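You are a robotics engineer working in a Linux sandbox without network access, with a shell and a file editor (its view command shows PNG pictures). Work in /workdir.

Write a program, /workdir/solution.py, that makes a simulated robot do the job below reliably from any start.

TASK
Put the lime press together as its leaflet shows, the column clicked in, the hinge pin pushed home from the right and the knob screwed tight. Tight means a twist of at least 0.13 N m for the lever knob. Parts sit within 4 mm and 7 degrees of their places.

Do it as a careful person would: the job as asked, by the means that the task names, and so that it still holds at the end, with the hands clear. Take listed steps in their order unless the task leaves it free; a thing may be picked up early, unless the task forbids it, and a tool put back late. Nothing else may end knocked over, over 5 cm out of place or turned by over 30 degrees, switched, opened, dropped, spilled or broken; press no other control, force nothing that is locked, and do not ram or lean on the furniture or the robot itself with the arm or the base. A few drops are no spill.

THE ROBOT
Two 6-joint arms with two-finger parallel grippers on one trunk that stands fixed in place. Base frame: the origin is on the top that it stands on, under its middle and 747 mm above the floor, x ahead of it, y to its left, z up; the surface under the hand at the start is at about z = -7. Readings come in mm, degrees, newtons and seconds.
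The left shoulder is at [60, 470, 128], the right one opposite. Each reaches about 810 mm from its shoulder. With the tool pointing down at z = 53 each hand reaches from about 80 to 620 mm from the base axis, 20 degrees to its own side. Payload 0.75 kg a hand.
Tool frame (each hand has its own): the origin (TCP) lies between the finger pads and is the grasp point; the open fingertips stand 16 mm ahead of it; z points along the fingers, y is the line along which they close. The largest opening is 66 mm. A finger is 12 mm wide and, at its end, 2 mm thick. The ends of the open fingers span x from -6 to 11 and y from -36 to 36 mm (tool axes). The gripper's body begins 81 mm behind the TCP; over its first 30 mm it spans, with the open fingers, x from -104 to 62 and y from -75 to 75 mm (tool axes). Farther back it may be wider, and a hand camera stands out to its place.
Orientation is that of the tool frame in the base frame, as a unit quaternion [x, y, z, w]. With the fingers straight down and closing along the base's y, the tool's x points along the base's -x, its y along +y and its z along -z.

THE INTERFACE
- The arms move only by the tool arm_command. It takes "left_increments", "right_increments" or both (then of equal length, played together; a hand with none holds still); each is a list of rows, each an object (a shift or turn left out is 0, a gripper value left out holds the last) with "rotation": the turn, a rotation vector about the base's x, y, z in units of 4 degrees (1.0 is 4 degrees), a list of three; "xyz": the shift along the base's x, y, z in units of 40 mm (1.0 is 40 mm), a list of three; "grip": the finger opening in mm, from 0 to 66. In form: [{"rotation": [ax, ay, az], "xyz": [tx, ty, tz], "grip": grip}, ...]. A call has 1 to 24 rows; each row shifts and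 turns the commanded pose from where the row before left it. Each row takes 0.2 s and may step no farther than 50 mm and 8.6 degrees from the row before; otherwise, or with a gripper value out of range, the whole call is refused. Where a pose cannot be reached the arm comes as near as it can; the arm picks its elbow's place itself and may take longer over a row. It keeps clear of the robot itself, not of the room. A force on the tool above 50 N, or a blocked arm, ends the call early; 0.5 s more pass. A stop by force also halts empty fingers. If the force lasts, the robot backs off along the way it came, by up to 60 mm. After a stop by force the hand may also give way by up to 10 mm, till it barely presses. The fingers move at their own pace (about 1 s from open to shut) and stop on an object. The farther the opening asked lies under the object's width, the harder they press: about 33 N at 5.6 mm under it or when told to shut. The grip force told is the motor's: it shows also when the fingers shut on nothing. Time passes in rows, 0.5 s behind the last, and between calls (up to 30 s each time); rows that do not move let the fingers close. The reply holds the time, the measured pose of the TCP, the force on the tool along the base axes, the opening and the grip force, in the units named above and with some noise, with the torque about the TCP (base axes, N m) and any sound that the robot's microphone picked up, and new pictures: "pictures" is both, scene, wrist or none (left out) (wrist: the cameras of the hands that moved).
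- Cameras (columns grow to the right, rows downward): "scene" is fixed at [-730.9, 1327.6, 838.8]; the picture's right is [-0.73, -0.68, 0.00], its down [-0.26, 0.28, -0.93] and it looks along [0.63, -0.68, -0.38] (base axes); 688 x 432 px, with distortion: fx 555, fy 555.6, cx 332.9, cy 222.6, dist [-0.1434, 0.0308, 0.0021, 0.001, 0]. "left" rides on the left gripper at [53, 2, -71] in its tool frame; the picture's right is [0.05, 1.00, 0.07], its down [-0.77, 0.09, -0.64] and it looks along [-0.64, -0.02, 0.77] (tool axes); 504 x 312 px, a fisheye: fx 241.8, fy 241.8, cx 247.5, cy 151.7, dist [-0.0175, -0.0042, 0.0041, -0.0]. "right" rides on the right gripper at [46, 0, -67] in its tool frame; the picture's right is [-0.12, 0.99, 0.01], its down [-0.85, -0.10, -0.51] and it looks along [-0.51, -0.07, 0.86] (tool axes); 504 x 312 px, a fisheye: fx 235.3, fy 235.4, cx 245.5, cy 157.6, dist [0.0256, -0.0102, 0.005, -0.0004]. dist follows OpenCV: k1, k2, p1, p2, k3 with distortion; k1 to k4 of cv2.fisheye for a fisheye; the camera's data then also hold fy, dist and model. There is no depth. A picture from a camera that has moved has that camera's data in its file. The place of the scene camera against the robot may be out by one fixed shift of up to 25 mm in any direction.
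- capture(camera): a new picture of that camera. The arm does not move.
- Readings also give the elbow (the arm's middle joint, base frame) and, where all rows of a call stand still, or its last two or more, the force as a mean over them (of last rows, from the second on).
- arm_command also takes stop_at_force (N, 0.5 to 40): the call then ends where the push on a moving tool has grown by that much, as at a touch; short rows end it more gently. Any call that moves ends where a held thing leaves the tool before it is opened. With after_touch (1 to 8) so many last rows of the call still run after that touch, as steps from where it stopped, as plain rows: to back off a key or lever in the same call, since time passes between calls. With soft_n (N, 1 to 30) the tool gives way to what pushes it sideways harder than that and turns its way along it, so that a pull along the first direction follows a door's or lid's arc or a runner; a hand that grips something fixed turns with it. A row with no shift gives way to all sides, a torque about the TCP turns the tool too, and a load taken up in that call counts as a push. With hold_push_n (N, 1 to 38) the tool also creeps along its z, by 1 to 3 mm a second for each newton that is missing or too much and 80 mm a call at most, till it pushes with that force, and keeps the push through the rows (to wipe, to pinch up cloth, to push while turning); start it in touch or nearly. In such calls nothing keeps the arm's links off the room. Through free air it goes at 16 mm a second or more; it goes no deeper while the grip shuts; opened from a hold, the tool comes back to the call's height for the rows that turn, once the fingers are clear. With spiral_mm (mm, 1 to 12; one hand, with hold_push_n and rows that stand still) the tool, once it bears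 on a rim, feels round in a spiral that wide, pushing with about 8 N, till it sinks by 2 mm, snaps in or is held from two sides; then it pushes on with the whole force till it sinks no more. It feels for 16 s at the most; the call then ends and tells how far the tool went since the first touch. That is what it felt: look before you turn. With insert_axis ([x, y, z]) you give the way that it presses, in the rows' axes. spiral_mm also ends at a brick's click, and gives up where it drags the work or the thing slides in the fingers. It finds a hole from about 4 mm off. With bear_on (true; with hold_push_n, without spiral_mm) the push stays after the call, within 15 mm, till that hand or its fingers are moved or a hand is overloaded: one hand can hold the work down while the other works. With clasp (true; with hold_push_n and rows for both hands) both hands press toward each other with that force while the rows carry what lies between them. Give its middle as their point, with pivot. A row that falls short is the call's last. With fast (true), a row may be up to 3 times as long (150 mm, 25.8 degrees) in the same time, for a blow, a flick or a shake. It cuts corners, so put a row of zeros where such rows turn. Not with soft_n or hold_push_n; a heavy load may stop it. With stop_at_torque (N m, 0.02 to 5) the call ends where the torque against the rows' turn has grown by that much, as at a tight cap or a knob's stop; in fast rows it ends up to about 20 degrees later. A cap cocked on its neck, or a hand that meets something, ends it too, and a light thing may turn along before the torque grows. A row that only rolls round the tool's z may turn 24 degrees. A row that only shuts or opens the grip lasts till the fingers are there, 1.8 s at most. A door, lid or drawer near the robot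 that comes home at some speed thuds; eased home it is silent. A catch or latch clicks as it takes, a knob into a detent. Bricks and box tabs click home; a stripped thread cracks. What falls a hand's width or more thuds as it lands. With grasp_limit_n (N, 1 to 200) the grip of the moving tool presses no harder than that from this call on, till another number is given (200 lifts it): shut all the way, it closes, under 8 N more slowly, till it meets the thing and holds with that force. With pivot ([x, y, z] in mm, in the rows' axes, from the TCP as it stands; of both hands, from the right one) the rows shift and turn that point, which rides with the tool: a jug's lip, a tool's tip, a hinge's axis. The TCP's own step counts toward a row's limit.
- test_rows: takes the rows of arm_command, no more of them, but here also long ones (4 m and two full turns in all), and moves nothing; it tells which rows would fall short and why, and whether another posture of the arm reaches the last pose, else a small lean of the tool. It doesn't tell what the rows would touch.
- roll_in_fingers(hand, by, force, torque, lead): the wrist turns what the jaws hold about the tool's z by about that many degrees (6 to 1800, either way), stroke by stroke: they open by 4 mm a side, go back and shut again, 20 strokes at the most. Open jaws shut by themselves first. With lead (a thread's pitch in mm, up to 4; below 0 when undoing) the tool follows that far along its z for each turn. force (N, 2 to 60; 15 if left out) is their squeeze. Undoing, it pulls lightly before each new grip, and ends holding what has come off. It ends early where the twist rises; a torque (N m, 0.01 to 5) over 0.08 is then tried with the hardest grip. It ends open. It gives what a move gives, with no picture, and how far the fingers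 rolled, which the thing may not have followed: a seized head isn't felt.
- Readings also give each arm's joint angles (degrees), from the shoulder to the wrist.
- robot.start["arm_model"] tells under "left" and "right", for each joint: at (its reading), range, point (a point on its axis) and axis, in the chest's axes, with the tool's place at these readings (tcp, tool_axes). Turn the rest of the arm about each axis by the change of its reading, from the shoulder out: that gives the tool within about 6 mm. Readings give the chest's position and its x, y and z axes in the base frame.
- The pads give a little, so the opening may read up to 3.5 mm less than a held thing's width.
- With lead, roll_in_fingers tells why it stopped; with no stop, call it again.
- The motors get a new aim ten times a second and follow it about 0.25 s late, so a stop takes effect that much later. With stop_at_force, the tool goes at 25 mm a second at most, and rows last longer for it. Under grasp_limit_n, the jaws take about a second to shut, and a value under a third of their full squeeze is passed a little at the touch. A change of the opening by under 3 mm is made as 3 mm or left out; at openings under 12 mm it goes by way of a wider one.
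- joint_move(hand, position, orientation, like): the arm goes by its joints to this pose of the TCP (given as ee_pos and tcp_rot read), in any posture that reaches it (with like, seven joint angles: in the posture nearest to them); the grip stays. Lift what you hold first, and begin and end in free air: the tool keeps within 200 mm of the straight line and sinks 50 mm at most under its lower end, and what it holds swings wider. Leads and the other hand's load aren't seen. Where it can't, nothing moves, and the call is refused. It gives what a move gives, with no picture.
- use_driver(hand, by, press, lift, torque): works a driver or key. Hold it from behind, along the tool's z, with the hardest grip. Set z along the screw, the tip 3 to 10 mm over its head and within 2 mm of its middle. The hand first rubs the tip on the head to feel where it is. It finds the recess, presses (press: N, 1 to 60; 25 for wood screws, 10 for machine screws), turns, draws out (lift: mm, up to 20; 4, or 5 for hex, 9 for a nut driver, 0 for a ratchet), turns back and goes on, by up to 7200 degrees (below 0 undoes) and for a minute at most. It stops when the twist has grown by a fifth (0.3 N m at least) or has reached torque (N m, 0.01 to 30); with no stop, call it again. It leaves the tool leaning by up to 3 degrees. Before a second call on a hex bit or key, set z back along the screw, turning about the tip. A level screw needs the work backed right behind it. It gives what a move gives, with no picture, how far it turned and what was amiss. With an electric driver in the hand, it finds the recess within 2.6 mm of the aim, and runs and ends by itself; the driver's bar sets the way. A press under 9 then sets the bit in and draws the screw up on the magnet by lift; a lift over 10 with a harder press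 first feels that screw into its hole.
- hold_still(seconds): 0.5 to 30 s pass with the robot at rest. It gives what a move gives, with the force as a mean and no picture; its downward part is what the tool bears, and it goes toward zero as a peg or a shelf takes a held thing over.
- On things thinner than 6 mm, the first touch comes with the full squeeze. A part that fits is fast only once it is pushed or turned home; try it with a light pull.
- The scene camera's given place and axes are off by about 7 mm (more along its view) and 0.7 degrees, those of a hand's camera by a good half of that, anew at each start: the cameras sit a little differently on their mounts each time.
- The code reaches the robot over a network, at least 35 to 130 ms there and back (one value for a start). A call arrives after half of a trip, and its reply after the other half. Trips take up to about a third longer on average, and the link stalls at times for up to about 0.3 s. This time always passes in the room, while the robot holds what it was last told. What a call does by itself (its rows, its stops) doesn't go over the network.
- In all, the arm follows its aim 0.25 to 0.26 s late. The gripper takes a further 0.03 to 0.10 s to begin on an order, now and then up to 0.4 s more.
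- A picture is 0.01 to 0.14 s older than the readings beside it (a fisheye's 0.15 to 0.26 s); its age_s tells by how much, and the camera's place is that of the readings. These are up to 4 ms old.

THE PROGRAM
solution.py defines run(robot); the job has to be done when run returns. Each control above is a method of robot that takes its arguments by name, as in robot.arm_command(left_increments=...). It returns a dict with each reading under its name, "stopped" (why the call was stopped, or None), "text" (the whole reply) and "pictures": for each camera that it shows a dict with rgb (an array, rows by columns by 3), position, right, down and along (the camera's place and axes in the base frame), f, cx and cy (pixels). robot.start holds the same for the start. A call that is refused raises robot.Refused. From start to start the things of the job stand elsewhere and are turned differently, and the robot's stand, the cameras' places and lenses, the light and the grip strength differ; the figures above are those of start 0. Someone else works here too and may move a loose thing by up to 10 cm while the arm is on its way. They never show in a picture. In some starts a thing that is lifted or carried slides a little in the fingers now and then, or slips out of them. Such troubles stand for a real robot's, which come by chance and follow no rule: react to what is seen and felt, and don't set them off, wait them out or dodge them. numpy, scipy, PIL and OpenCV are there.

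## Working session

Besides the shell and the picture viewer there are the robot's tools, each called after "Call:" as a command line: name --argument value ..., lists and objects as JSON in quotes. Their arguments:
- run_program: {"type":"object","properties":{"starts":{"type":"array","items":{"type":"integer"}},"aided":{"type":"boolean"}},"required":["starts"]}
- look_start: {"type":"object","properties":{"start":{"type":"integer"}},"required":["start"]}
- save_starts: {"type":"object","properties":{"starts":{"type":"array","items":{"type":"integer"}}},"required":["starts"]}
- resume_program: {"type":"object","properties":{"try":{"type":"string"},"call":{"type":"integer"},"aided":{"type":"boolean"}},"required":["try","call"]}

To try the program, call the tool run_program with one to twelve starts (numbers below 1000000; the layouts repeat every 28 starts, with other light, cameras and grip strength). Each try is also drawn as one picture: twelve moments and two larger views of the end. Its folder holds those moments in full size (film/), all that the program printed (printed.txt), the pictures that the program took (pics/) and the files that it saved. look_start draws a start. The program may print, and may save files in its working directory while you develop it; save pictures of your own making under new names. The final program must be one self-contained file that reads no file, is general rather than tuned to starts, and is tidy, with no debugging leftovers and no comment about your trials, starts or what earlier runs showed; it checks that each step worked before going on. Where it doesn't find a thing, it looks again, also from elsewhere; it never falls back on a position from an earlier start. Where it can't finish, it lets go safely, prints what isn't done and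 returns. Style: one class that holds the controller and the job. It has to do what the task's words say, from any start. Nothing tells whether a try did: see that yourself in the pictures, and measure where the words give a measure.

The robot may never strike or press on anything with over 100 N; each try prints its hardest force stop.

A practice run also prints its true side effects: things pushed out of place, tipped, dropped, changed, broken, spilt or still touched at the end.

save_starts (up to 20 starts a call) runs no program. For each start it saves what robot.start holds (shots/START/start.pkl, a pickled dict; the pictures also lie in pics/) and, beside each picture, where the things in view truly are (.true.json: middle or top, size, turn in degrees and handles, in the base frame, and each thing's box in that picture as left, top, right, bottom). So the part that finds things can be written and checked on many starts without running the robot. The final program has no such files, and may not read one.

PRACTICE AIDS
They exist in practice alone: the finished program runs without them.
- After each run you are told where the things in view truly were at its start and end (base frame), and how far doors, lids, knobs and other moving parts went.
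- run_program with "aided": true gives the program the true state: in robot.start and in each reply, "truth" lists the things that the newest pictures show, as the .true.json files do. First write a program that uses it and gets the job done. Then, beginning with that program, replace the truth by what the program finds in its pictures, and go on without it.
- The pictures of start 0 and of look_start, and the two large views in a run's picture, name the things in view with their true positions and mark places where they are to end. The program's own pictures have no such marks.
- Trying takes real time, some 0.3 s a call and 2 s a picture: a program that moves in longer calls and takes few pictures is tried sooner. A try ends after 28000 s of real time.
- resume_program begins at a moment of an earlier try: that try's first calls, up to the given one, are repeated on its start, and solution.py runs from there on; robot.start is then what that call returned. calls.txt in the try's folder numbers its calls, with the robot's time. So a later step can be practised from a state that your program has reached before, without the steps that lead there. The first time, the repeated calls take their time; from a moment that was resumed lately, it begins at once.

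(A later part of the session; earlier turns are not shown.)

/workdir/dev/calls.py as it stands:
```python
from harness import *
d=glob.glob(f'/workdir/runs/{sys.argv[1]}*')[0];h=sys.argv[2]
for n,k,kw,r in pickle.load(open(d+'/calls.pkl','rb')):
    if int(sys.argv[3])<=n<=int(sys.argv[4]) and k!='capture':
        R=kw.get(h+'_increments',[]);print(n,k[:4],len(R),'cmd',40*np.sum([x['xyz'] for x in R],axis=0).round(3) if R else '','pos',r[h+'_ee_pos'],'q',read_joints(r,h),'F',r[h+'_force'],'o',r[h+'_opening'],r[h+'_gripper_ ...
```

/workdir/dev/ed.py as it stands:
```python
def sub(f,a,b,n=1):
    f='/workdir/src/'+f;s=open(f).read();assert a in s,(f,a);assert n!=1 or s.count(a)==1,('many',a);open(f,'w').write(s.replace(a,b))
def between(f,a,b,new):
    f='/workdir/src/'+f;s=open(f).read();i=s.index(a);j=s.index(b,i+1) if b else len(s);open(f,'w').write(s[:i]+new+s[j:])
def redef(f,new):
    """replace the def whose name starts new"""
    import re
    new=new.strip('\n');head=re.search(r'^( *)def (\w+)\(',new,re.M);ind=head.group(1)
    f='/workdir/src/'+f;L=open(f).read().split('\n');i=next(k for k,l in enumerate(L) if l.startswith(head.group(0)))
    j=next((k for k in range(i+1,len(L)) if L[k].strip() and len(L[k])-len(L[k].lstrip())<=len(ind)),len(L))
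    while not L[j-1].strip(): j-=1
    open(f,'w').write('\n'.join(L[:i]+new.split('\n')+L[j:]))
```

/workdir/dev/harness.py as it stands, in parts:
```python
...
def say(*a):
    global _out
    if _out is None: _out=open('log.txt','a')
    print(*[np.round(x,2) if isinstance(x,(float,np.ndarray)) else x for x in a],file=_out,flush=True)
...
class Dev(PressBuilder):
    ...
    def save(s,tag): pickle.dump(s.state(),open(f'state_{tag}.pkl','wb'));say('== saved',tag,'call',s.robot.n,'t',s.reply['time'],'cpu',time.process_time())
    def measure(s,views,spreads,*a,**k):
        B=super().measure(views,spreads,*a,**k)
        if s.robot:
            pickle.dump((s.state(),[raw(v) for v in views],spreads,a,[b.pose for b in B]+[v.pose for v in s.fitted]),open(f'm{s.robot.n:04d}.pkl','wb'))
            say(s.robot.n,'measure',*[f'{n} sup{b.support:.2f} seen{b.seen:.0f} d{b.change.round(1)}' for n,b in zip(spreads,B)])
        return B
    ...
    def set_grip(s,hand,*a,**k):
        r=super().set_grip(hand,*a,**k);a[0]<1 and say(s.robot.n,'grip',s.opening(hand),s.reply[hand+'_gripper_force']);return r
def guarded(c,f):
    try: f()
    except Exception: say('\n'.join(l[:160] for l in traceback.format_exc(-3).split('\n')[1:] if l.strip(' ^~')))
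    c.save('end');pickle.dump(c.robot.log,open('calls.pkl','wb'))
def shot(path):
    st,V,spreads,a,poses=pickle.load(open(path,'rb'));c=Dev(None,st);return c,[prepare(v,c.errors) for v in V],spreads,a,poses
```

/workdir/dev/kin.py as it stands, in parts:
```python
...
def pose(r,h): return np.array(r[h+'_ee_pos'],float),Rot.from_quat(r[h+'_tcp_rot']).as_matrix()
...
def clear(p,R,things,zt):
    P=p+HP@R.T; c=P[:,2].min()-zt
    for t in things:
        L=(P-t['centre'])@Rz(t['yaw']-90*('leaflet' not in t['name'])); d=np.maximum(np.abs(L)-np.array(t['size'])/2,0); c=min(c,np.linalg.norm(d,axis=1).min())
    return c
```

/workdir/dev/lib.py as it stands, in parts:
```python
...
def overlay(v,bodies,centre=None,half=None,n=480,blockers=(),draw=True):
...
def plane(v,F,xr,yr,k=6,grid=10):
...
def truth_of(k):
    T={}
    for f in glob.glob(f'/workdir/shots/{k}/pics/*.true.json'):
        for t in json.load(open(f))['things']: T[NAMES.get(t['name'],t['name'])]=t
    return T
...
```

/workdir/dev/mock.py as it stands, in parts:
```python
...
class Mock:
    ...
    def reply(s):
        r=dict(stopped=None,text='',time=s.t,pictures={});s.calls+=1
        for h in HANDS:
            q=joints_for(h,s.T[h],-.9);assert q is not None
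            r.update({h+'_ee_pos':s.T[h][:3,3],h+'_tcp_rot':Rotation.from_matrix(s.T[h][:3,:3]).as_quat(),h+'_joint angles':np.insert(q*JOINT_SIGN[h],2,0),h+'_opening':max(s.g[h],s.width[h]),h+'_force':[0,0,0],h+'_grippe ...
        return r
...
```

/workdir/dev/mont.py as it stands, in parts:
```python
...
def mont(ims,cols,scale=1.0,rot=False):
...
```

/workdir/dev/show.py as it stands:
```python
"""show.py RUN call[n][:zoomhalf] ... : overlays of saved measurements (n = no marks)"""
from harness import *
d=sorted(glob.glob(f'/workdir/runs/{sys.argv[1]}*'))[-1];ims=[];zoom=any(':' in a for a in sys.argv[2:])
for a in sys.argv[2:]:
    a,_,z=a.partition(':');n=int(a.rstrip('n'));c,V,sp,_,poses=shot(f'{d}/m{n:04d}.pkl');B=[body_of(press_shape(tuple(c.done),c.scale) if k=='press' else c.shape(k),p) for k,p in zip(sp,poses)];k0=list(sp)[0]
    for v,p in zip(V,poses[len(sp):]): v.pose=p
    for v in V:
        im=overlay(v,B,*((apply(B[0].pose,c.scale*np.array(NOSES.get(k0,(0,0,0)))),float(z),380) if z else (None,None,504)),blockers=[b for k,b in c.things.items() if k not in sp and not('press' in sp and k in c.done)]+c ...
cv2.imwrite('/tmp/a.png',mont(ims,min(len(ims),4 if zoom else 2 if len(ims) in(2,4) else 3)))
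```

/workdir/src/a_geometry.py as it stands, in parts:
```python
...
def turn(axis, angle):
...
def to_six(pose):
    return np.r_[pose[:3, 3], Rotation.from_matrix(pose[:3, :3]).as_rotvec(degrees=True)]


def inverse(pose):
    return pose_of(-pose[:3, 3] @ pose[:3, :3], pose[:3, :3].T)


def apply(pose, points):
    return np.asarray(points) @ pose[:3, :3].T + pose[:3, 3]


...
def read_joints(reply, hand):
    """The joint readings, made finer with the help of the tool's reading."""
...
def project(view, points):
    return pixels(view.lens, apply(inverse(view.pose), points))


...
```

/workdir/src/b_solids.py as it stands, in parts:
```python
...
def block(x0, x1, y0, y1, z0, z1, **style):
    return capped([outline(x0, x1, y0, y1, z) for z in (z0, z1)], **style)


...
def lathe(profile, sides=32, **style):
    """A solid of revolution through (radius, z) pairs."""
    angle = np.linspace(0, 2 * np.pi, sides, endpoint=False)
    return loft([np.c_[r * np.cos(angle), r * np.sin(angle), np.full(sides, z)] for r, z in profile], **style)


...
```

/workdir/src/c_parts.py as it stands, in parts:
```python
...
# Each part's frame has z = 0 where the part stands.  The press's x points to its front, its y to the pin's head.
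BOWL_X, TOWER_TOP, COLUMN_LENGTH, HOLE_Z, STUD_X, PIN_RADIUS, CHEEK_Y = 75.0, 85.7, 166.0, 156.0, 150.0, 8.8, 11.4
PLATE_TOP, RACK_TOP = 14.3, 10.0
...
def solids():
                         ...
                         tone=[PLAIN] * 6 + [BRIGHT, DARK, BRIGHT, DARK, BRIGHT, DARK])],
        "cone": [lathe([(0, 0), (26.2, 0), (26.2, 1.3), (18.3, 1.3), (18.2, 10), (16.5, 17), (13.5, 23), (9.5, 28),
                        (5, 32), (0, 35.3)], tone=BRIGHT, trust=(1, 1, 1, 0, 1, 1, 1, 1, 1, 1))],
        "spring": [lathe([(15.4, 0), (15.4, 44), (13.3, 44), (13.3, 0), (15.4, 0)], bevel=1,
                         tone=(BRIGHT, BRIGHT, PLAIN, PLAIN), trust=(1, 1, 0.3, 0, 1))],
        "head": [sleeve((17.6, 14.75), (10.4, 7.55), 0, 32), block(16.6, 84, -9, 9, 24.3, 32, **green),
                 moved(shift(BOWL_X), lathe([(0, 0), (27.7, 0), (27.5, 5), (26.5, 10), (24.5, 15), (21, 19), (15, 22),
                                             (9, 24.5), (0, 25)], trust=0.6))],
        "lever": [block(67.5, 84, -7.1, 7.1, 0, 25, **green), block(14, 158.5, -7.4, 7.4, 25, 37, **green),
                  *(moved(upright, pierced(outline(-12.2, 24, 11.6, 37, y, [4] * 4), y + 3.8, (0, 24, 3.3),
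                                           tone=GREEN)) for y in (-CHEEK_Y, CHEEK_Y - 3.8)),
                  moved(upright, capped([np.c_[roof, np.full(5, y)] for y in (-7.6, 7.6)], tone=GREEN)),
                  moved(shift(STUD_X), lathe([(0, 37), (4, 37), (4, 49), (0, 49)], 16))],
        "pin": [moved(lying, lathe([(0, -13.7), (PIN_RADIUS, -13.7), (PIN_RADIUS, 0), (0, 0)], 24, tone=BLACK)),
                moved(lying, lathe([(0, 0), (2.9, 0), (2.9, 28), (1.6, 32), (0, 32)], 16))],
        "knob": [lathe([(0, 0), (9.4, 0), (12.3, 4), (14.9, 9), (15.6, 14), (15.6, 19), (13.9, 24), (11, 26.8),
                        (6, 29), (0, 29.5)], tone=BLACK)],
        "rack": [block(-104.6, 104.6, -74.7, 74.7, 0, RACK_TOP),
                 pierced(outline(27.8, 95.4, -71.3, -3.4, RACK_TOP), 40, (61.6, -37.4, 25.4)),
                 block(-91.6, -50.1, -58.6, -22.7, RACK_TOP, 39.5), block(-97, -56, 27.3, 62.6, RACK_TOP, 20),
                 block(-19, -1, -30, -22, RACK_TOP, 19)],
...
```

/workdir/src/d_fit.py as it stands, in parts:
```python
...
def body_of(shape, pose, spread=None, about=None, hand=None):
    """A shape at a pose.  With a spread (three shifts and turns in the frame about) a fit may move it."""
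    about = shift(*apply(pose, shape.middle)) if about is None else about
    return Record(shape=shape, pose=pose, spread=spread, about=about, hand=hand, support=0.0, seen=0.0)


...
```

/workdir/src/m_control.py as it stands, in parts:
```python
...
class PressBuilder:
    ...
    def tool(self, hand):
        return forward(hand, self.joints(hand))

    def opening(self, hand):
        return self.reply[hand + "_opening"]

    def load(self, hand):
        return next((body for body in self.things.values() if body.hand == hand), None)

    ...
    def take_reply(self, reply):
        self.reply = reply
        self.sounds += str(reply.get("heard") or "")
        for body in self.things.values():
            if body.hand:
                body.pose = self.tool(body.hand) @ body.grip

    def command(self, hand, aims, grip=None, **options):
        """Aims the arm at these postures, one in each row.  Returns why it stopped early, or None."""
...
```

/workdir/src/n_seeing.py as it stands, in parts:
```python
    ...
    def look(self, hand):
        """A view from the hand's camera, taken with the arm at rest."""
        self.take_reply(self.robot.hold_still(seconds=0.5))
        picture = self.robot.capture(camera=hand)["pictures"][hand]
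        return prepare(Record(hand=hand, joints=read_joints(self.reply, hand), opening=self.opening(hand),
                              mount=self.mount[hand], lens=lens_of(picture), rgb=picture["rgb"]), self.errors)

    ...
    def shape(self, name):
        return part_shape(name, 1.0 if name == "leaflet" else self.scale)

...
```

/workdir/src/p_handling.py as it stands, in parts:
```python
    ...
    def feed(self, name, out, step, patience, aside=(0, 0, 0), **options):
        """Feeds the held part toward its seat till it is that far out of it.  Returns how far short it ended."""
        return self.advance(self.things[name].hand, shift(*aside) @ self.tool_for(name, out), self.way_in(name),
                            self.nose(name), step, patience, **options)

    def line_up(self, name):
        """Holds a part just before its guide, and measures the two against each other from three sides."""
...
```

Call:
resume_program --try "031_start11" --call 971

```text
start 11: the program ran to its end; ended at 1151 s after 86 calls; force stops 0; side effects: press knob is still touched; picture: runs/032_start11/film.png
truly, at the start (base frame, mm): lime press base middle [389.0, -45.0, 41.0], turned -79.0 degrees; steel juice cup middle [293.0, -190.0, 23.0], turned -162.0 degrees; funnel holder middle [457.0, -256.0, 11.0], turned 59.0 degrees; press funnel middle [196.0, 153.0, 17.0], turned 29.0 degrees; strainer cone middle [145.0, -266.0, 15.0], turned -95.0 degrees; return spring middle [306.0, -319.0, 20.0], turned 159.0 degrees; press head middle [375.0, -429.0, 14.0], turned 59.0 degrees; press lever middle [523.0, -79.0, 22.0], turned 1.0 degrees; hinge pin middle [439.0, 142.0, 17.0], turned 28.0 degrees; press column middle [487.0, 185.0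, 91.0], turned 90.0 degrees; lever knob middle [220.0, -84.0, 12.0], turned 132.0 degrees; blue clay cup middle [441.0, 467.0, 25.0], turned -77.0 degrees; green clay cup middle [307.0, 441.0, 25.0], turned -119.0 degrees; yellow clay cup middle [257.0, 530.0, 25.0], turned -116.0 degrees; deck rest middle [422.0, 696.0, 4.0], turned -76.0 degrees; tasting carrier leaflet middle [649.0, 712.0, 139.0], turned -90.0 degrees
truly, at the end (base frame, mm): lime press base middle [298.0, -37.0, 41.0], turned -1.0 degrees; steel juice cup middle [298.0, -62.0, 34.0], turned -105.0 degrees; funnel holder middle [297.0, -33.0, 96.0], turned -1.0 degrees; press funnel middle [297.0, -63.0, 86.0], turned 41.0 degrees; strainer cone middle [297.0, -64.0, 113.0], turned -64.0 degrees; return spring middle [298.0, 13.0, 132.0], turned 165.0 degrees; press head middle [297.0, -30.0, 169.0], turned -1.0 degrees; press lever middle [299.0, -60.0, 209.0], turned 1.0 degrees; hinge pin middle [301.0, 13.0, 210.0], turned 0.0 degrees; press column middle [298.0, 13.0, 137.0], turned -1.0 degrees; lever knob middle [299.0, -139.0, 245.0], turned 72.0 degrees; press parts rack middle [417.0, 146.0, 18.0], turned -89.0 degrees; lime press leaflet middle [654.0, -353.0, 139.0], turned -90.0 degrees
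```

```bash
cd /workdir && dev/lg
```

```text
978 measure press sup0.52 seen379 d[0.1 1.2 -1. -0. 0. -0.6]
[300.35 11.25 -3.84 -0.07 0. -91.42]
== saved pin call 978 t 1065.0 cpu 1.5
982 measure knob sup0.80 seen41 d[-0.6 0.3 -0.1 0.1 -0.1 -0.1]
988 adv -1.2 n5 [0.2 1.4 1.5] F [-1 -5 1]
989 grip 31.0 32.8
992 measure knob sup0.78 seen47 d[0.3 0. 0.4 0. 0.4 0. ]
997 adv -0.6 n4 [0.1 2.1 0.6] F [0 -5 1]
1002 adv 7.0 n5 [-0.6 -1.4 -7. ] F [1 2 10]
1008 measure knob sup0.81 seen47 d[0. 0.5 0.1 -0. -0.1 0.1]
1011 measure knob sup0.78 seen42 d[0.1 -0.5 -0.7 0.1 -0. -0.2]
1018 adv -1.3 n6 [0.3 1.5 1.3] F [-1 -5 0]
1019 grip 30.7 33.1
1022 measure knob sup0.79 seen48 d[1.4 0.2 -0.8 0. 2.3 -0. ]
== saved knob_taken call 1022 t 1117.5 cpu 3.11
1029 measure knob sup0.77 seen66 d[-0.2 0.2 0. -0. 0.6 -0. ] press sup0.51 seen433 d[0.6 -2.4 0.9 0. 0.1 0.7]
1032 adv -0.8 n3 [0.5 -0.2 0.8] F [4 6 4]
1040 measure knob sup0.76 seen78 d[-0.1 0.2 0.1 -0. 0.3 -0. ] press sup0.54 seen629 d[0. 0.2 0.1 0.1 0.1 -0.4]
1040 measure knob sup0.77 seen77 d[0.1 0.2 -0.1 -0. -0.3 -0. ] lever sup0.60 seen394 d[0.5 0.2 -0.4 0.8 -0.7 0.4]
== saved knob_lined call 1040 t 1138.1 cpu 4.62
1053 adv 4.7 n13 [0.3 0.5 -4.7] F [2 2 10]
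== saved knob_on call 1053 t 1148.7 cpu 4.7
1057 measure knob sup0.78 seen63 d[-0.1 0.2 0.1 -0. -0.2 -0. ] lever sup0.61 seen210 d[-0.1 0.1 0.6 1.6 -1.7 0.4]
== saved end call 1057 t 1150.9 cpu 4.82
```

```bash
cd /workdir/dev && python3 calls.py 032 right 1041 1053; python3 show.py 032 1040:35 1057:35 1057n:35
```

```text
1041 arm_ 1 cmd [-0.28 -1.56  1.32] pos [297.4, -137.5, 268.7] q [54.29  7.74 72.52  0.38 95.88 -8.9 ] F [4.0, 6.7, 3.5] o 30.7 32.9 
1042 arm_ 1 cmd [-1.04  0.56 -1.56] pos [297.6, -138.2, 268.0] q [54.32  7.5  73.    0.13 95.49 -8.37] F [5.2, 6.3, 3.5] o 30.7 32.7 
1043 arm_ 1 cmd [-1.2   1.16 -1.52] pos [297.1, -137.7, 266.2] q [54.38  7.03 74.    0.23 94.38 -8.47] F [5.6, 6.1, 4.1] o 30.7 33.7 
1044 arm_ 1 cmd [ 0.68  1.56 -6.16] pos [296.2, -136.9, 266.1] q [54.51  7.02 74.03  0.29 94.29 -8.58] F [0.6, 0.7, 1.2] o 30.7 32.3 
1045 arm_ 1 cmd [ 1.2   0.16 -4.08] pos [296.3, -137.3, 264.2] q [54.47  7.01 74.4   0.31 94.09 -8.59] F [1.1, 1.4, 3.2] o 30.7 32.8 
1046 arm_ 1 cmd [ 0.44  0.12 -2.08] pos [296.1, -137.2, 262.7] q [54.51  7.01 74.69  0.28 93.88 -8.58] F [1.4, 0.5, 3.4] o 30.7 32.8 
1047 arm_ 1 cmd [ 0.6   0.04 -1.8 ] pos [296.0, -137.4, 260.9] q [54.49  7.01 75.01  0.29 93.68 -8.36] F [0.3, 1.5, 1.5] o 30.7 33.6 
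1048 arm_ 1 cmd [ 0.68  0.32 -1.72] pos [296.2, -137.0, 259.7] q [54.5   7.12 75.1   0.31 93.57 -8.36] F [0.3, 0.3, 2.4] o 30.7 33.4 
1049 arm_ 1 cmd [-0.56 -1.32  3.72] pos [297.5, -136.8, 258.6] q [54.36  7.12 75.33  0.32 93.1  -8.66] F [2.5, 4.1, 6.2] o 30.7 33.0 
1050 arm_ 1 cmd [-1.52 -0.72  1.72] pos [297.6, -136.8, 258.5] q [54.31  7.05 75.44  0.41 92.93 -8.68] F [2.6, 4.1, 4.2] o 30.7 33.2 
1051 arm_ 1 cmd [-0.92 -0.32 -1.28] pos [296.8, -137.1, 258.5] q [54.43  6.67 75.97  0.3  92.49 -8.64] F [5.3, 5.8, 5.2] o 30.7 33.3 
1052 arm_ 1 cmd [ 1.16  1.6  -9.92] pos [296.6, -137.5, 257.6] q [54.48  6.6  76.24  0.19 92.34 -8.62] F [2.3, 1.8, 9.5] o 30.7 33.3 
1053 arm_ 1 cmd [ 0.12  0.16 -2.2 ] pos [296.6, -137.4, 257.5] q [54.48  6.59 76.28  0.19 92.3  -8.62] F [1.6, 1.5, 9.8] o 30.7 32.8 
```

View /tmp/a.png

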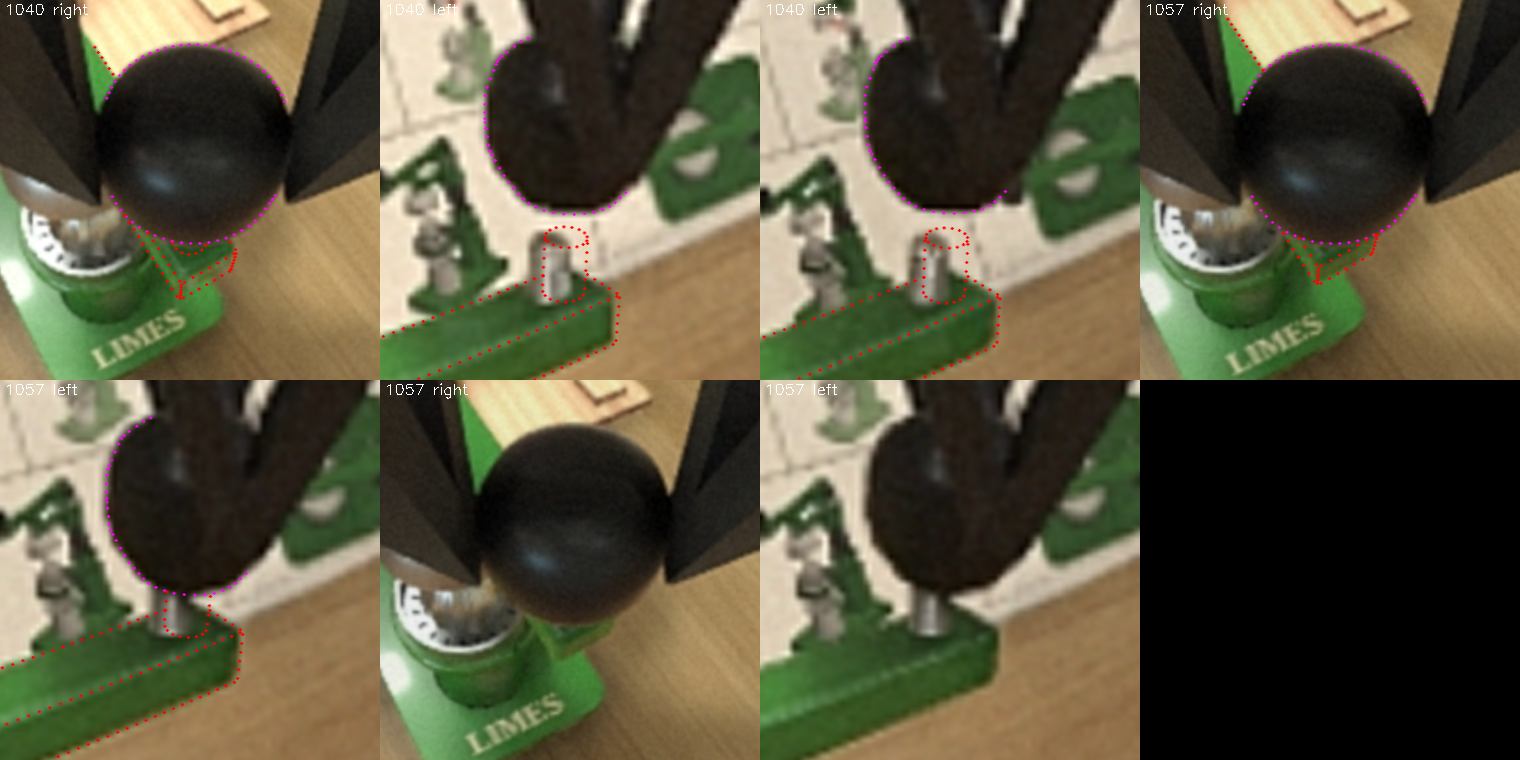

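```bash
cd /workdir/dev && cat > /tmp/s.py <<'E'
import sys; sys.path.insert(0,'/workdir/dev')
from harness import *
ims=[]
for f,ks in (('032_start11/m1040',(1,2)),('032_start11/m1057',(1,))):
    c,V,sp,_,poses=shot(f'/workdir/runs/{f}.pkl');print(c.scale,sp.keys())
    for k in ks:
        v=V[k];v.pose=poses[len(sp)+k];L=poses[1]
        print(apply(inverse(L),v.pose[:3,3]))
        ims.append(plane(v,L@turn('x',90),(120,170),(15,65),10))
cv2.imwrite('/tmp/a.png',mont(ims,3))
E
python3 /tmp/s.py; ls /workdir/runs/024_start11/m*
```

```text
0.996524482084319 dict_keys(['knob', 'lever'])
[   3.18 -159.41  173.3 ]
[   4.57 -159.22  166.82]
0.996524482084319 dict_keys(['knob', 'lever'])
[  -0.83 -154.68  169.36]
/workdir/runs/024_start11/m0568.pkl
/workdir/runs/024_start11/m0577.pkl
/workdir/runs/024_start11/m0648.pkl
/workdir/runs/024_start11/m0652.pkl
/workdir/runs/024_start11/m0662.pkl
/workdir/runs/024_start11/m0668.pkl
/workdir/runs/024_start11/m0679.pkl
/workdir/runs/024_start11/m0709.pkl
/workdir/runs/024_start11/m0714.pkl
/workdir/runs/024_start11/m0724.pkl
/workdir/runs/024_start11/m0730.pkl
/workdir/runs/024_start11/m0740.pkl
```

View /tmp/a.png

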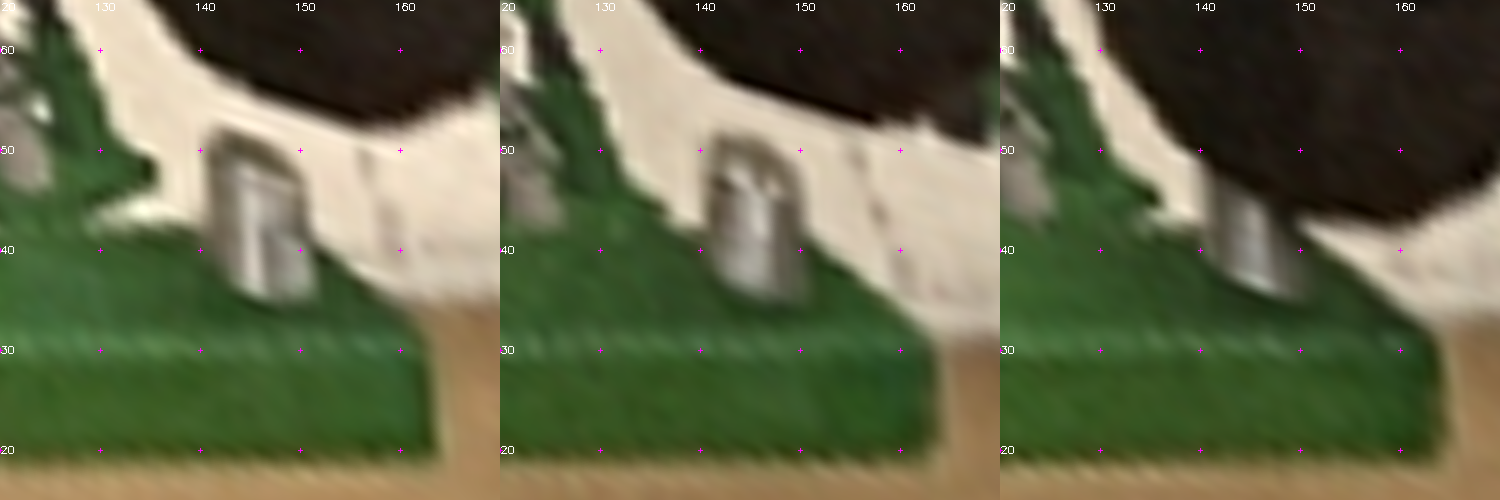

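```bash
cd /workdir/dev && cat > /tmp/s.py <<'E'
import sys; sys.path.insert(0,'/workdir/dev')
from harness import *
print([(np.array(truth_of(k)['lever']['size'])/truth_of(k)['base']['size'][1]*160).round(1) for k in range(0,28,3) if 'lever' in truth_of(k)])
ims=[]
for f in ('024_start11/m0652','024_start11/m0662','024_start11/m0668','024_start11/m0679','024_start11/m0709','032_start11/m1040'):
    c,V,sp,_,poses=shot(f'/workdir/runs/{f}.pkl')
    if 'lever' not in sp: continue
    L=poses[list(sp).index('lever')]
    for k,v in enumerate(V):
        v.pose=poses[len(sp)+k];s=project(v,apply(L,(146,0,43)))
        if 0<s[0]<504 and 0<s[1]<312 and v.clear[int(s[1]),int(s[0])]:
            print(f,k,apply(inverse(L),v.pose[:3,3]))
            ims.append(overlay(v,[body_of(c.shape('lever'),L)],apply(L,(146,0,38)),22,300))
cv2.imwrite('/tmp/a.png',mont(ims,5))
E
python3 /tmp/s.py
```

```text
[array([ 23. , 171.5,  48.9]), array([ 22.9, 170.9,  48.7]), array([ 23., 171.,  49.]), array([ 23. , 170.5,  48.9]), array([ 23.2, 170.5,  48.4]), array([ 23.5, 171.7,  49.1]), array([ 23. , 171.5,  48.9]), array([ 23.2, 171.6,  48.4]), array([ 23.1, 171.1,  49.3]), array([ 23.3, 171.6,  48.5])]
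024_start11/m0668 1 [-165.45  -67.05  160.21]
024_start11/m0679 1 [-162.84  -60.68  178.23]
024_start11/m0679 2 [ -26.49 -178.94   92.14]
024_start11/m0709 0 [ -25.36 -176.15  127.44]
032_start11/m1040 0 [188.81 -30.95 154.39]
032_start11/m1040 1 [   3.18 -159.41  173.3 ]
032_start11/m1040 2 [   4.57 -159.22  166.82]
```

View /tmp/a.png

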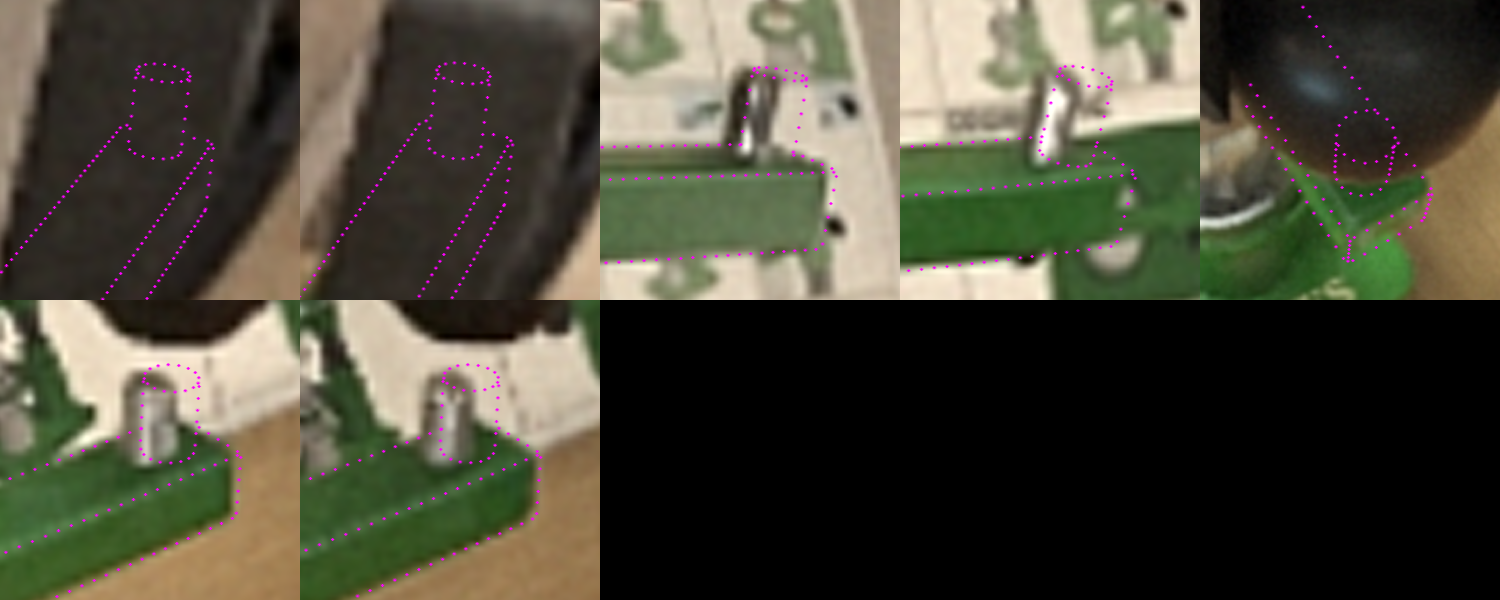

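```bash
cd /workdir && python3 - <<'E'
import sys; sys.path.insert(0,'dev')
from ed import *
sub('c_parts.py','156.0, 150.0, 8.8','156.0, 146.0, 8.8')
sub('c_parts.py','lathe([(0, 37), (4, 37), (4, 49), (0, 49)], 16)','lathe([(0, 37), (3.5, 37), (3.5, 48.6), (0, 48.6)], 16)')
sub('c_parts.py','block(14, 158.5,','block(14, 158,')
E
cat > solution.py <<'E'
import sys; sys.path.insert(0,'/workdir/dev')
from harness import *
def run(robot):
    c=Dev(robot,'/workdir/runs/032_start11/state_knob_taken.pkl')
    def job():
        n='knob';h=c.things[n].hand;c.line_up(n);c.save('knob_lined')
        c.feed(n,0,1.5,3.5);c.save('knob_on')
        def m():
            B=c.measure([c.look(h),c.look(OTHER[h])],{n:(3,3,3,.3,.3,.3),'lever':(2,2,3,1,3,1)},(4,2,1));say(to_six(inverse(B[1].pose)@B[0].pose))
        m();c.things[n].hand=None
        for k in range(3):
            r=c.robot.roll_in_fingers(hand=h,by=720,force=15,torque=.2,lead=1.25);c.take_reply(r);say(r['text'][:1500] if k==0 else r['text'][:300]);say({a:b for a,b in r.items() if a not in ('text','pictures') and 'left' not in a})
            m()
    guarded(c,job)
E
```

```text
(no output)
```

Call:
resume_program --try "032_start11" --call 1022

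```text
start 11: the program ran to its end; ended at 1371 s after 51 calls; force stops 0; side effects: the hand isn't clear of press knob; picture: runs/033_start11/film.png
truly, at the start (base frame, mm): lime press base middle [389.0, -45.0, 41.0], turned -79.0 degrees; steel juice cup middle [293.0, -190.0, 23.0], turned -162.0 degrees; funnel holder middle [457.0, -256.0, 11.0], turned 59.0 degrees; press funnel middle [196.0, 153.0, 17.0], turned 29.0 degrees; strainer cone middle [145.0, -266.0, 15.0], turned -95.0 degrees; return spring middle [306.0, -319.0, 20.0], turned 159.0 degrees; press head middle [375.0, -429.0, 14.0], turned 59.0 degrees; press lever middle [523.0, -79.0, 22.0], turned 1.0 degrees; hinge pin middle [439.0, 142.0, 17.0], turned 28.0 degrees; press column middle [487.0, 185.0, 91.0], turned 90.0 degrees; lever knob middle [220.0, -84.0, 12.0], turned 132.0 degrees; blue clay cup middle [441.0, 467.0, 25.0], turned -77.0 degrees; green clay cup middle [307.0, 441.0, 25.0], turned -119.0 degrees; yellow clay cup middle [257.0, 530.0, 25.0], turned -116.0 degrees; deck rest middle [422.0, 696.0, 4.0], turned -76.0 degrees; tasting carrier leaflet middle [649.0, 712.0, 139.0], turned -90.0 degrees
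truly, at the end (base frame, mm): lime press base middle [298.0, -37.0, 41.0], turned 0.0 degrees; steel juice cup middle [299.0, -62.0, 34.0], turned -105.0 degrees; funnel holder middle [298.0, -32.0, 96.0], turned 0.0 degrees; press funnel middle [298.0, -63.0, 86.0], turned 41.0 degrees; strainer cone middle [298.0, -64.0, 112.0], turned -64.0 degrees; return spring middle [298.0, 13.0, 132.0], turned 166.0 degrees; press head middle [298.0, -30.0, 169.0], turned 0.0 degrees; press lever middle [300.0, -59.0, 209.0], turned 1.0 degrees; hinge pin middle [301.0, 13.0, 210.0], turned 1.0 degrees; press column middle [298.0, 13.0, 137.0], turned 0.0 degrees; lever knob middle [302.0, -133.0, 238.0], turned -50.0 degrees; press parts rack middle [417.0, 146.0, 18.0], turned -89.0 degrees; lime press leaflet middle [654.0, -353.0, 139.0], turned -90.0 degrees
```

```bash
cd /workdir && dev/lg
```

```text
1029 measure knob sup0.77 seen66 d[-0.2 0.2 0. 0. -0. -0. ] press sup0.54 seen436 d[0.6 -2.2 0.7 0. 0.1 0.8]
1033 adv 0.5 n4 [-0.9 0.9 -0.5] F [0 0 2]
1040 measure knob sup0.79 seen77 d[0. 0.2 -0.1 -0. 0.2 -0. ] press sup0.57 seen602 d[-0.1 -0.4 -0.2 0.1 0.1 -0.3]
1040 measure knob sup0.80 seen77 d[0. 0.2 0. 0. -0.4 -0. ] lever sup0.63 seen387 d[0.3 0.2 -0.1 0.7 -0.6 0.2]
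== saved knob_lined call 1040 t 1138.3 cpu 2.37
1054 adv 6.4 n14 [0.2 0.1 -6.4] F [1 2 9]
== saved knob_on call 1054 t 1149.7 cpu 2.46
1058 measure knob sup0.71 seen62 d[-0.4 0.3 0.5 -0. 0. -0. ] lever sup0.63 seen192 d[-1. 3.2 1.5 1.1 -1.7 0.4]
[147.75 1.04 42.79 -1.62 1.69 149.39]
time: 1221.2
left_ee_pos: [219.8, -46.3, 351.9]
left_tcp_rot: [0.341, 0.858, -0.121, 0.364]
left_force: [0.6, -1.7, 3.6]
left_mean force: [0.23, -1.77, 2.81]
left_torque: [0.12, 0.04, 0.04]
left_opening: 65.7
left_gripper_force: 0.0
left_joint angles: [83.1, 16.8, 0.0, 54.8, -30.1, 74.5, 38.9]
left_elbow: [77.0, 326.9, 398.0]
right_ee_pos: [299.7, -130.6, 241.7]
right_tcp_rot: [0.869, 0.495, 0.004, -0.007]
right_force: [4.1, 6.3, 2.7]
right_mean force: [4.12, 6.12, 2.45]
right_torque: [-0.15, 0.05, 0.01]
right_opening: 66.0
right_gripper_force: 0.0
right_joint angles: [54.5, 10.7, 0.0, 73.6, 0.5, 94.9, 175.1]
right_elbow: [126.0, -376.9, 412.0]
chest position: [0.2, -0.2, 128.2]
chest axes: [[1.0, 0.0, 0.0], [0.0, 1.0, 0.0], [0.0, 0.0, 1.0]]
fingers rolled: 220.0
strokes: 5
{'stopped': None, 'time': 1221.2, 'right_ee_pos': [299.7, -130.6, 241.7], 'right_tcp_rot': [0.869, 0.495, 0.004, -0.007], 'right_force': [4.1, 6.3, 2.7], 'right_mean force': [4.12, 6.12, 2.45], 'right_torque': [-0.15, 0.05, 0.01], 'right_opening': 66.0, 'right_gripper_force': 0.0, 'right_joint angles': [54.5, 10.7, 0.0, 73.6, 0.5, 94.9, 175.1], 'right_elbow': [126.0, -376.9, 412.0], 'chest position': [0.2, -0.2, 128.2], 'chest axes': [[1.0, 0.0, 0.0], [0.0, 1.0, 0.0], [0.0, 0.0, 1.0]], 'fingers rolled': 220.0, 'strokes': 5}
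1063 measure knob sup0.80 seen76 d[0.8 0.6 -1. 0. 0. -0. ] lever sup0.66 seen238 d[0.1 0.7 -1.9 1.1 -3.7 -0. ]
[144.97 1.92 45.44 -2.31 4.34 149.74]
time: 1297.8
left_ee_pos: [219.7, -46.3, 351.7]
left_tcp_rot: [0.341, 0.858, -0.121, 0.364]
left_force: [0.9, -1.9, 2.1]
left_mean force: [0.43, -1.6, 2.74]
left_torque: [0.09, 0.05, 0.04]
left_opening: 65.7
left_gripper_force: 0.1
left_joint angles: [83.1, 16.8, 0.0, 54.9, -30.1, 74.5, 38.9]
left_e
{'stopped': None, 'time': 1297.8, 'right_ee_pos': [299.2, -127.4, 240.3], 'right_tcp_rot': [0.76, 0.65, 0.012, -0.003], 'right_force': [-2.1, -3.5, -2.7], 'right_mean force': [-2.32, -3.59, -2.4], 'right_torque': [0.1, -0.14, 0.01], 'right_opening': 65.7, 'right_gripper_force': 0.0, 'right_joint angles': [55.0, 10.7, 0.0, 73.9, 0.1, 93.9, 153.9], 'right_elbow': [125.0, -375.7, 411.9], 'chest position': [0.2, -0.2, 128.2], 'chest axes': [[1.0, 0.0, 0.0], [0.0, 1.0, 0.0], [0.0, 0.0, 1.0]], 'fingers rolled': 368.0, 'strokes': 7}
1068 measure knob sup0.78 seen86 d[1.8 0.8 -1.8 0.1 0. -0. ] lever sup0.64 seen223 d[-0.5 0.7 0.8 1.1 6.8 0.8]
[144.85 -0.79 41.94 1.59 -9.24 148.93]
time: 1368.6
left_ee_pos: [219.4, -46.3, 351.2]
left_tcp_rot: [0.341, 0.858, -0.121, 0.364]
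left_force: [-1.2, -0.7, 2.5]
left_mean force: [0.17, -1.33, 2.34]
left_torque: [0.09, 0.11, 0.04]
left_opening: 65.7
left_gripper_force: 0.0
left_joint angles: [83.1, 16.8, 0.0, 54.9, -30.1, 74.4, 38.9]
left
{'stopped': None, 'time': 1368.6, 'right_ee_pos': [300.1, -128.5, 235.4], 'right_tcp_rot': [0.805, 0.593, 0.002, -0.001], 'right_force': [3.0, 4.7, 0.7], 'right_mean force': [2.64, 4.19, 1.09], 'right_torque': [0.01, -0.09, 0.01], 'right_opening': 66.0, 'right_gripper_force': 0.0, 'right_joint angles': [54.8, 11.3, 0.0, 74.0, 0.1, 94.3, 162.1], 'right_elbow': [128.0, -374.1, 410.0], 'chest position': [0.2, -0.2, 128.2], 'chest axes': [[1.0, 0.0, 0.0], [0.0, 1.0, 0.0], [0.0, 0.0, 1.0]], 'fingers rolled': 256.0, 'strokes': 4}
1073 measure knob sup0.29 seen90 d[4. 2.9 4.6 0. -0. 0. ] lever sup0.63 seen228 d[-0.8 -1.2 -1.1 1.5 10. 1.6]
[140.56 -1.5 50.69 2.21 -13.62 147.95]
== saved end call 1073 t 1370.8 cpu 2.92
```

```bash
cd /workdir/dev && python3 show.py 033 1058n:45 1063n:45 1068n:45 1073n:45; python3 calls.py 033 right 1046 1054; python3 - <<'E'
import pickle
for n,k,kw,r in pickle.load(open('/workdir/runs/033_start11/calls.pkl','rb')):
    if k.startswith('roll'): print(r['text'][-120:])
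E
tail -5 /workdir/runs/033_start11/calls.txt
```

```text
1046 arm_ 1 cmd [ 0.08 -0.16 -1.52] pos [296.3, -133.7, 259.9] q [54.71  8.21 73.59  0.39 94.69 -8.5 ] F [4.6, 6.5, 3.0] o 30.7 32.8 
1047 arm_ 1 cmd [ 2.32  2.48 -9.96] pos [296.9, -134.4, 258.7] q [54.78  8.22 73.8   0.   94.59 -8.02] F [1.0, 1.1, 1.5] o 30.7 33.1 
1048 arm_ 1 cmd [-0.44  1.84 -2.32] pos [296.5, -132.7, 257.0] q [54.78  8.49 73.76  0.38 94.48 -8.29] F [-0.1, -0.8, 1.3] o 30.7 33.0 
1049 arm_ 1 cmd [-0.32 -2.48  6.  ] pos [296.9, -132.2, 256.3] q [54.77  8.5  73.89  0.4  94.19 -8.29] F [1.1, 1.8, 0.5] o 30.7 32.7 
1050 arm_ 1 cmd [ 0.2  -1.56  0.4 ] pos [297.1, -132.2, 254.1] q [54.8   8.43 74.41  0.28 93.69 -8.29] F [4.7, 7.0, 2.4] o 30.7 33.5 
1051 arm_ 1 cmd [ 0.04 -0.72 -1.52] pos [296.7, -132.6, 253.7] q [54.79  8.01 75.07  0.32 93.06 -8.25] F [3.9, 6.8, 4.9] o 30.7 32.7 
1052 arm_ 1 cmd [  1.48   1.56 -10.  ] pos [296.7, -132.7, 253.6] q [54.79  8.01 75.08  0.31 93.06 -8.19] F [-0.4, 0.6, 3.4] o 30.7 33.3 
1053 arm_ 1 cmd [ 0.24 -0.04 -2.36] pos [297.0, -132.8, 253.2] q [54.74  8.03 75.13  0.32 92.99 -8.09] F [0.4, -0.7, 5.5] o 30.7 32.6 
1054 arm_ 1 cmd [-0.12 -0.12 -1.48] pos [296.9, -132.9, 253.0] q [54.73  8.02 75.19  0.34 92.99 -8.09] F [0.6, 1.7, 9.4] o 30.7 33.0 
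ion: [0.2, -0.2, 128.2]
chest axes: [[1.0, 0.0, 0.0], [0.0, 1.0, 0.0], [0.0, 0.0, 1.0]]
fingers rolled: 220.0
strokes: 5
ion: [0.2, -0.2, 128.2]
chest axes: [[1.0, 0.0, 0.0], [0.0, 1.0, 0.0], [0.0, 0.0, 1.0]]
fingers rolled: 368.0
strokes: 7
ion: [0.2, -0.2, 128.2]
chest axes: [[1.0, 0.0, 0.0], [0.0, 1.0, 0.0], [0.0, 0.0, 1.0]]
fingers rolled: 256.0
strokes: 4
1069 1368.6 s roll_in_fingers
1070 1369.7 s hold_still
1071 1369.7 s capture
1072 1370.8 s hold_still
1073 1370.8 s capture
```

View /tmp/a.png

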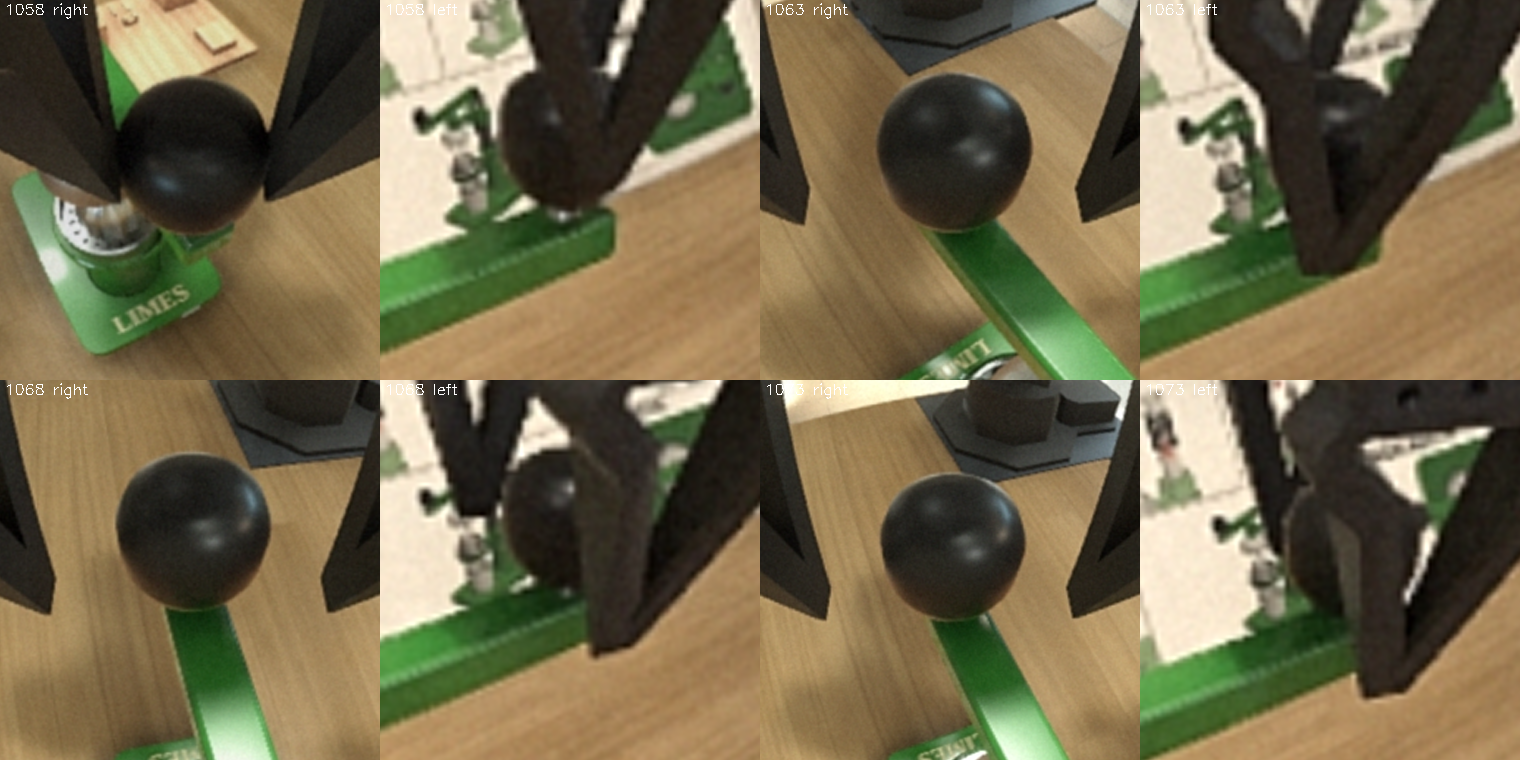

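```bash
cd /workdir && cat > solution.py <<'E'
import sys; sys.path.insert(0,'/workdir/dev')
from harness import *
def run(robot):
    c=Dev(robot,'/workdir/runs/033_start11/state_knob_on.pkl')
    def job():
        n='knob';h=c.things[n].hand
        def tq(): return c.tool(h)[:3,2]@c.reply[h+'_torque']
        def roll(to,step=8,**o):
            a=c.aim[h].copy();b=a.copy();b[5]=to
            r=c.command(h,list(np.linspace(a,b,int(2+abs(to-a[5])/step))[1:]),**o)
            say(c.robot.n,'roll',to,'q6',read_joints(c.reply,h)[5],'tq',round(tq(),3),'F',c.reply[h+'_force'],'z',c.reply[h+'_ee_pos'][2],'o',c.opening(h),c.reply[h+'_gripper_force'],r,c.reply.get('heard'))
        def tr():
            c.look('left');say({k:c.robot.truth[k] for k in ('knob',)},c.robot.truth['lever']['centre'])
        tr()
        c.set_grip(h,0,grasp_limit_n=10)
        for a in (20,60,110,170): roll(a)
        tr()
        for k in range(4):
            c.set_grip(h,44);roll(-170,23);c.set_grip(h,0,grasp_limit_n=10)
            for a in (-110,-50,10,70,120,170): roll(a,stop_at_torque=.2)
            tr()
            if tq()>.12: break
    guarded(c,job)
E
```

```text
(no output)
```

Call:
resume_program --try "033_start11" --call 1054 --aided true

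```text
start 11: the program ran to its end; ended at 1246 s after 53 calls; force stops 0; side effects: press knob is still touched; picture: runs/034_start11/film.png
truly, at the start (base frame, mm): lime press base middle [389.0, -45.0, 41.0], turned -79.0 degrees; steel juice cup middle [293.0, -190.0, 23.0], turned -162.0 degrees; funnel holder middle [457.0, -256.0, 11.0], turned 59.0 degrees; press funnel middle [196.0, 153.0, 17.0], turned 29.0 degrees; strainer cone middle [145.0, -266.0, 15.0], turned -95.0 degrees; return spring middle [306.0, -319.0, 20.0], turned 159.0 degrees; press head middle [375.0, -429.0, 14.0], turned 59.0 degrees; press lever middle [523.0, -79.0, 22.0], turned 1.0 degrees; hinge pin middle [439.0, 142.0, 17.0], turned 28.0 degrees; press column middle [487.0, 185.0, 91.0], turned 90.0 degrees; lever knob middle [220.0, -84.0, 12.0], turned 132.0 degrees; blue clay cup middle [441.0, 467.0, 25.0], turned -77.0 degrees; green clay cup middle [307.0, 441.0, 25.0], turned -119.0 degrees; yellow clay cup middle [257.0, 530.0, 25.0], turned -116.0 degrees; deck rest middle [422.0, 696.0, 4.0], turned -76.0 degrees; tasting carrier leaflet middle [649.0, 712.0, 139.0], turned -90.0 degrees
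truly, at the end (base frame, mm): lime press base middle [298.0, -37.0, 41.0], turned -1.0 degrees; steel juice cup middle [298.0, -62.0, 34.0], turned -105.0 degrees; funnel holder middle [298.0, -33.0, 96.0], turned -1.0 degrees; press funnel middle [297.0, -63.0, 86.0], turned 41.0 degrees; strainer cone middle [297.0, -65.0, 112.0], turned -64.0 degrees; return spring middle [298.0, 12.0, 132.0], turned 165.0 degrees; press head middle [298.0, -30.0, 169.0], turned -1.0 degrees; press lever middle [300.0, -60.0, 209.0], turned 1.0 degrees; hinge pin middle [301.0, 13.0, 210.0], turned 0.0 degrees; press column middle [298.0, 13.0, 137.0], turned -1.0 degrees; lever knob middle [301.0, -134.0, 237.0], turned 1.0 degrees; press parts rack middle [417.0, 146.0, 18.0], turned -89.0 degrees; lime press leaflet middle [654.0, -353.0, 139.0], turned -90.0 degrees
```

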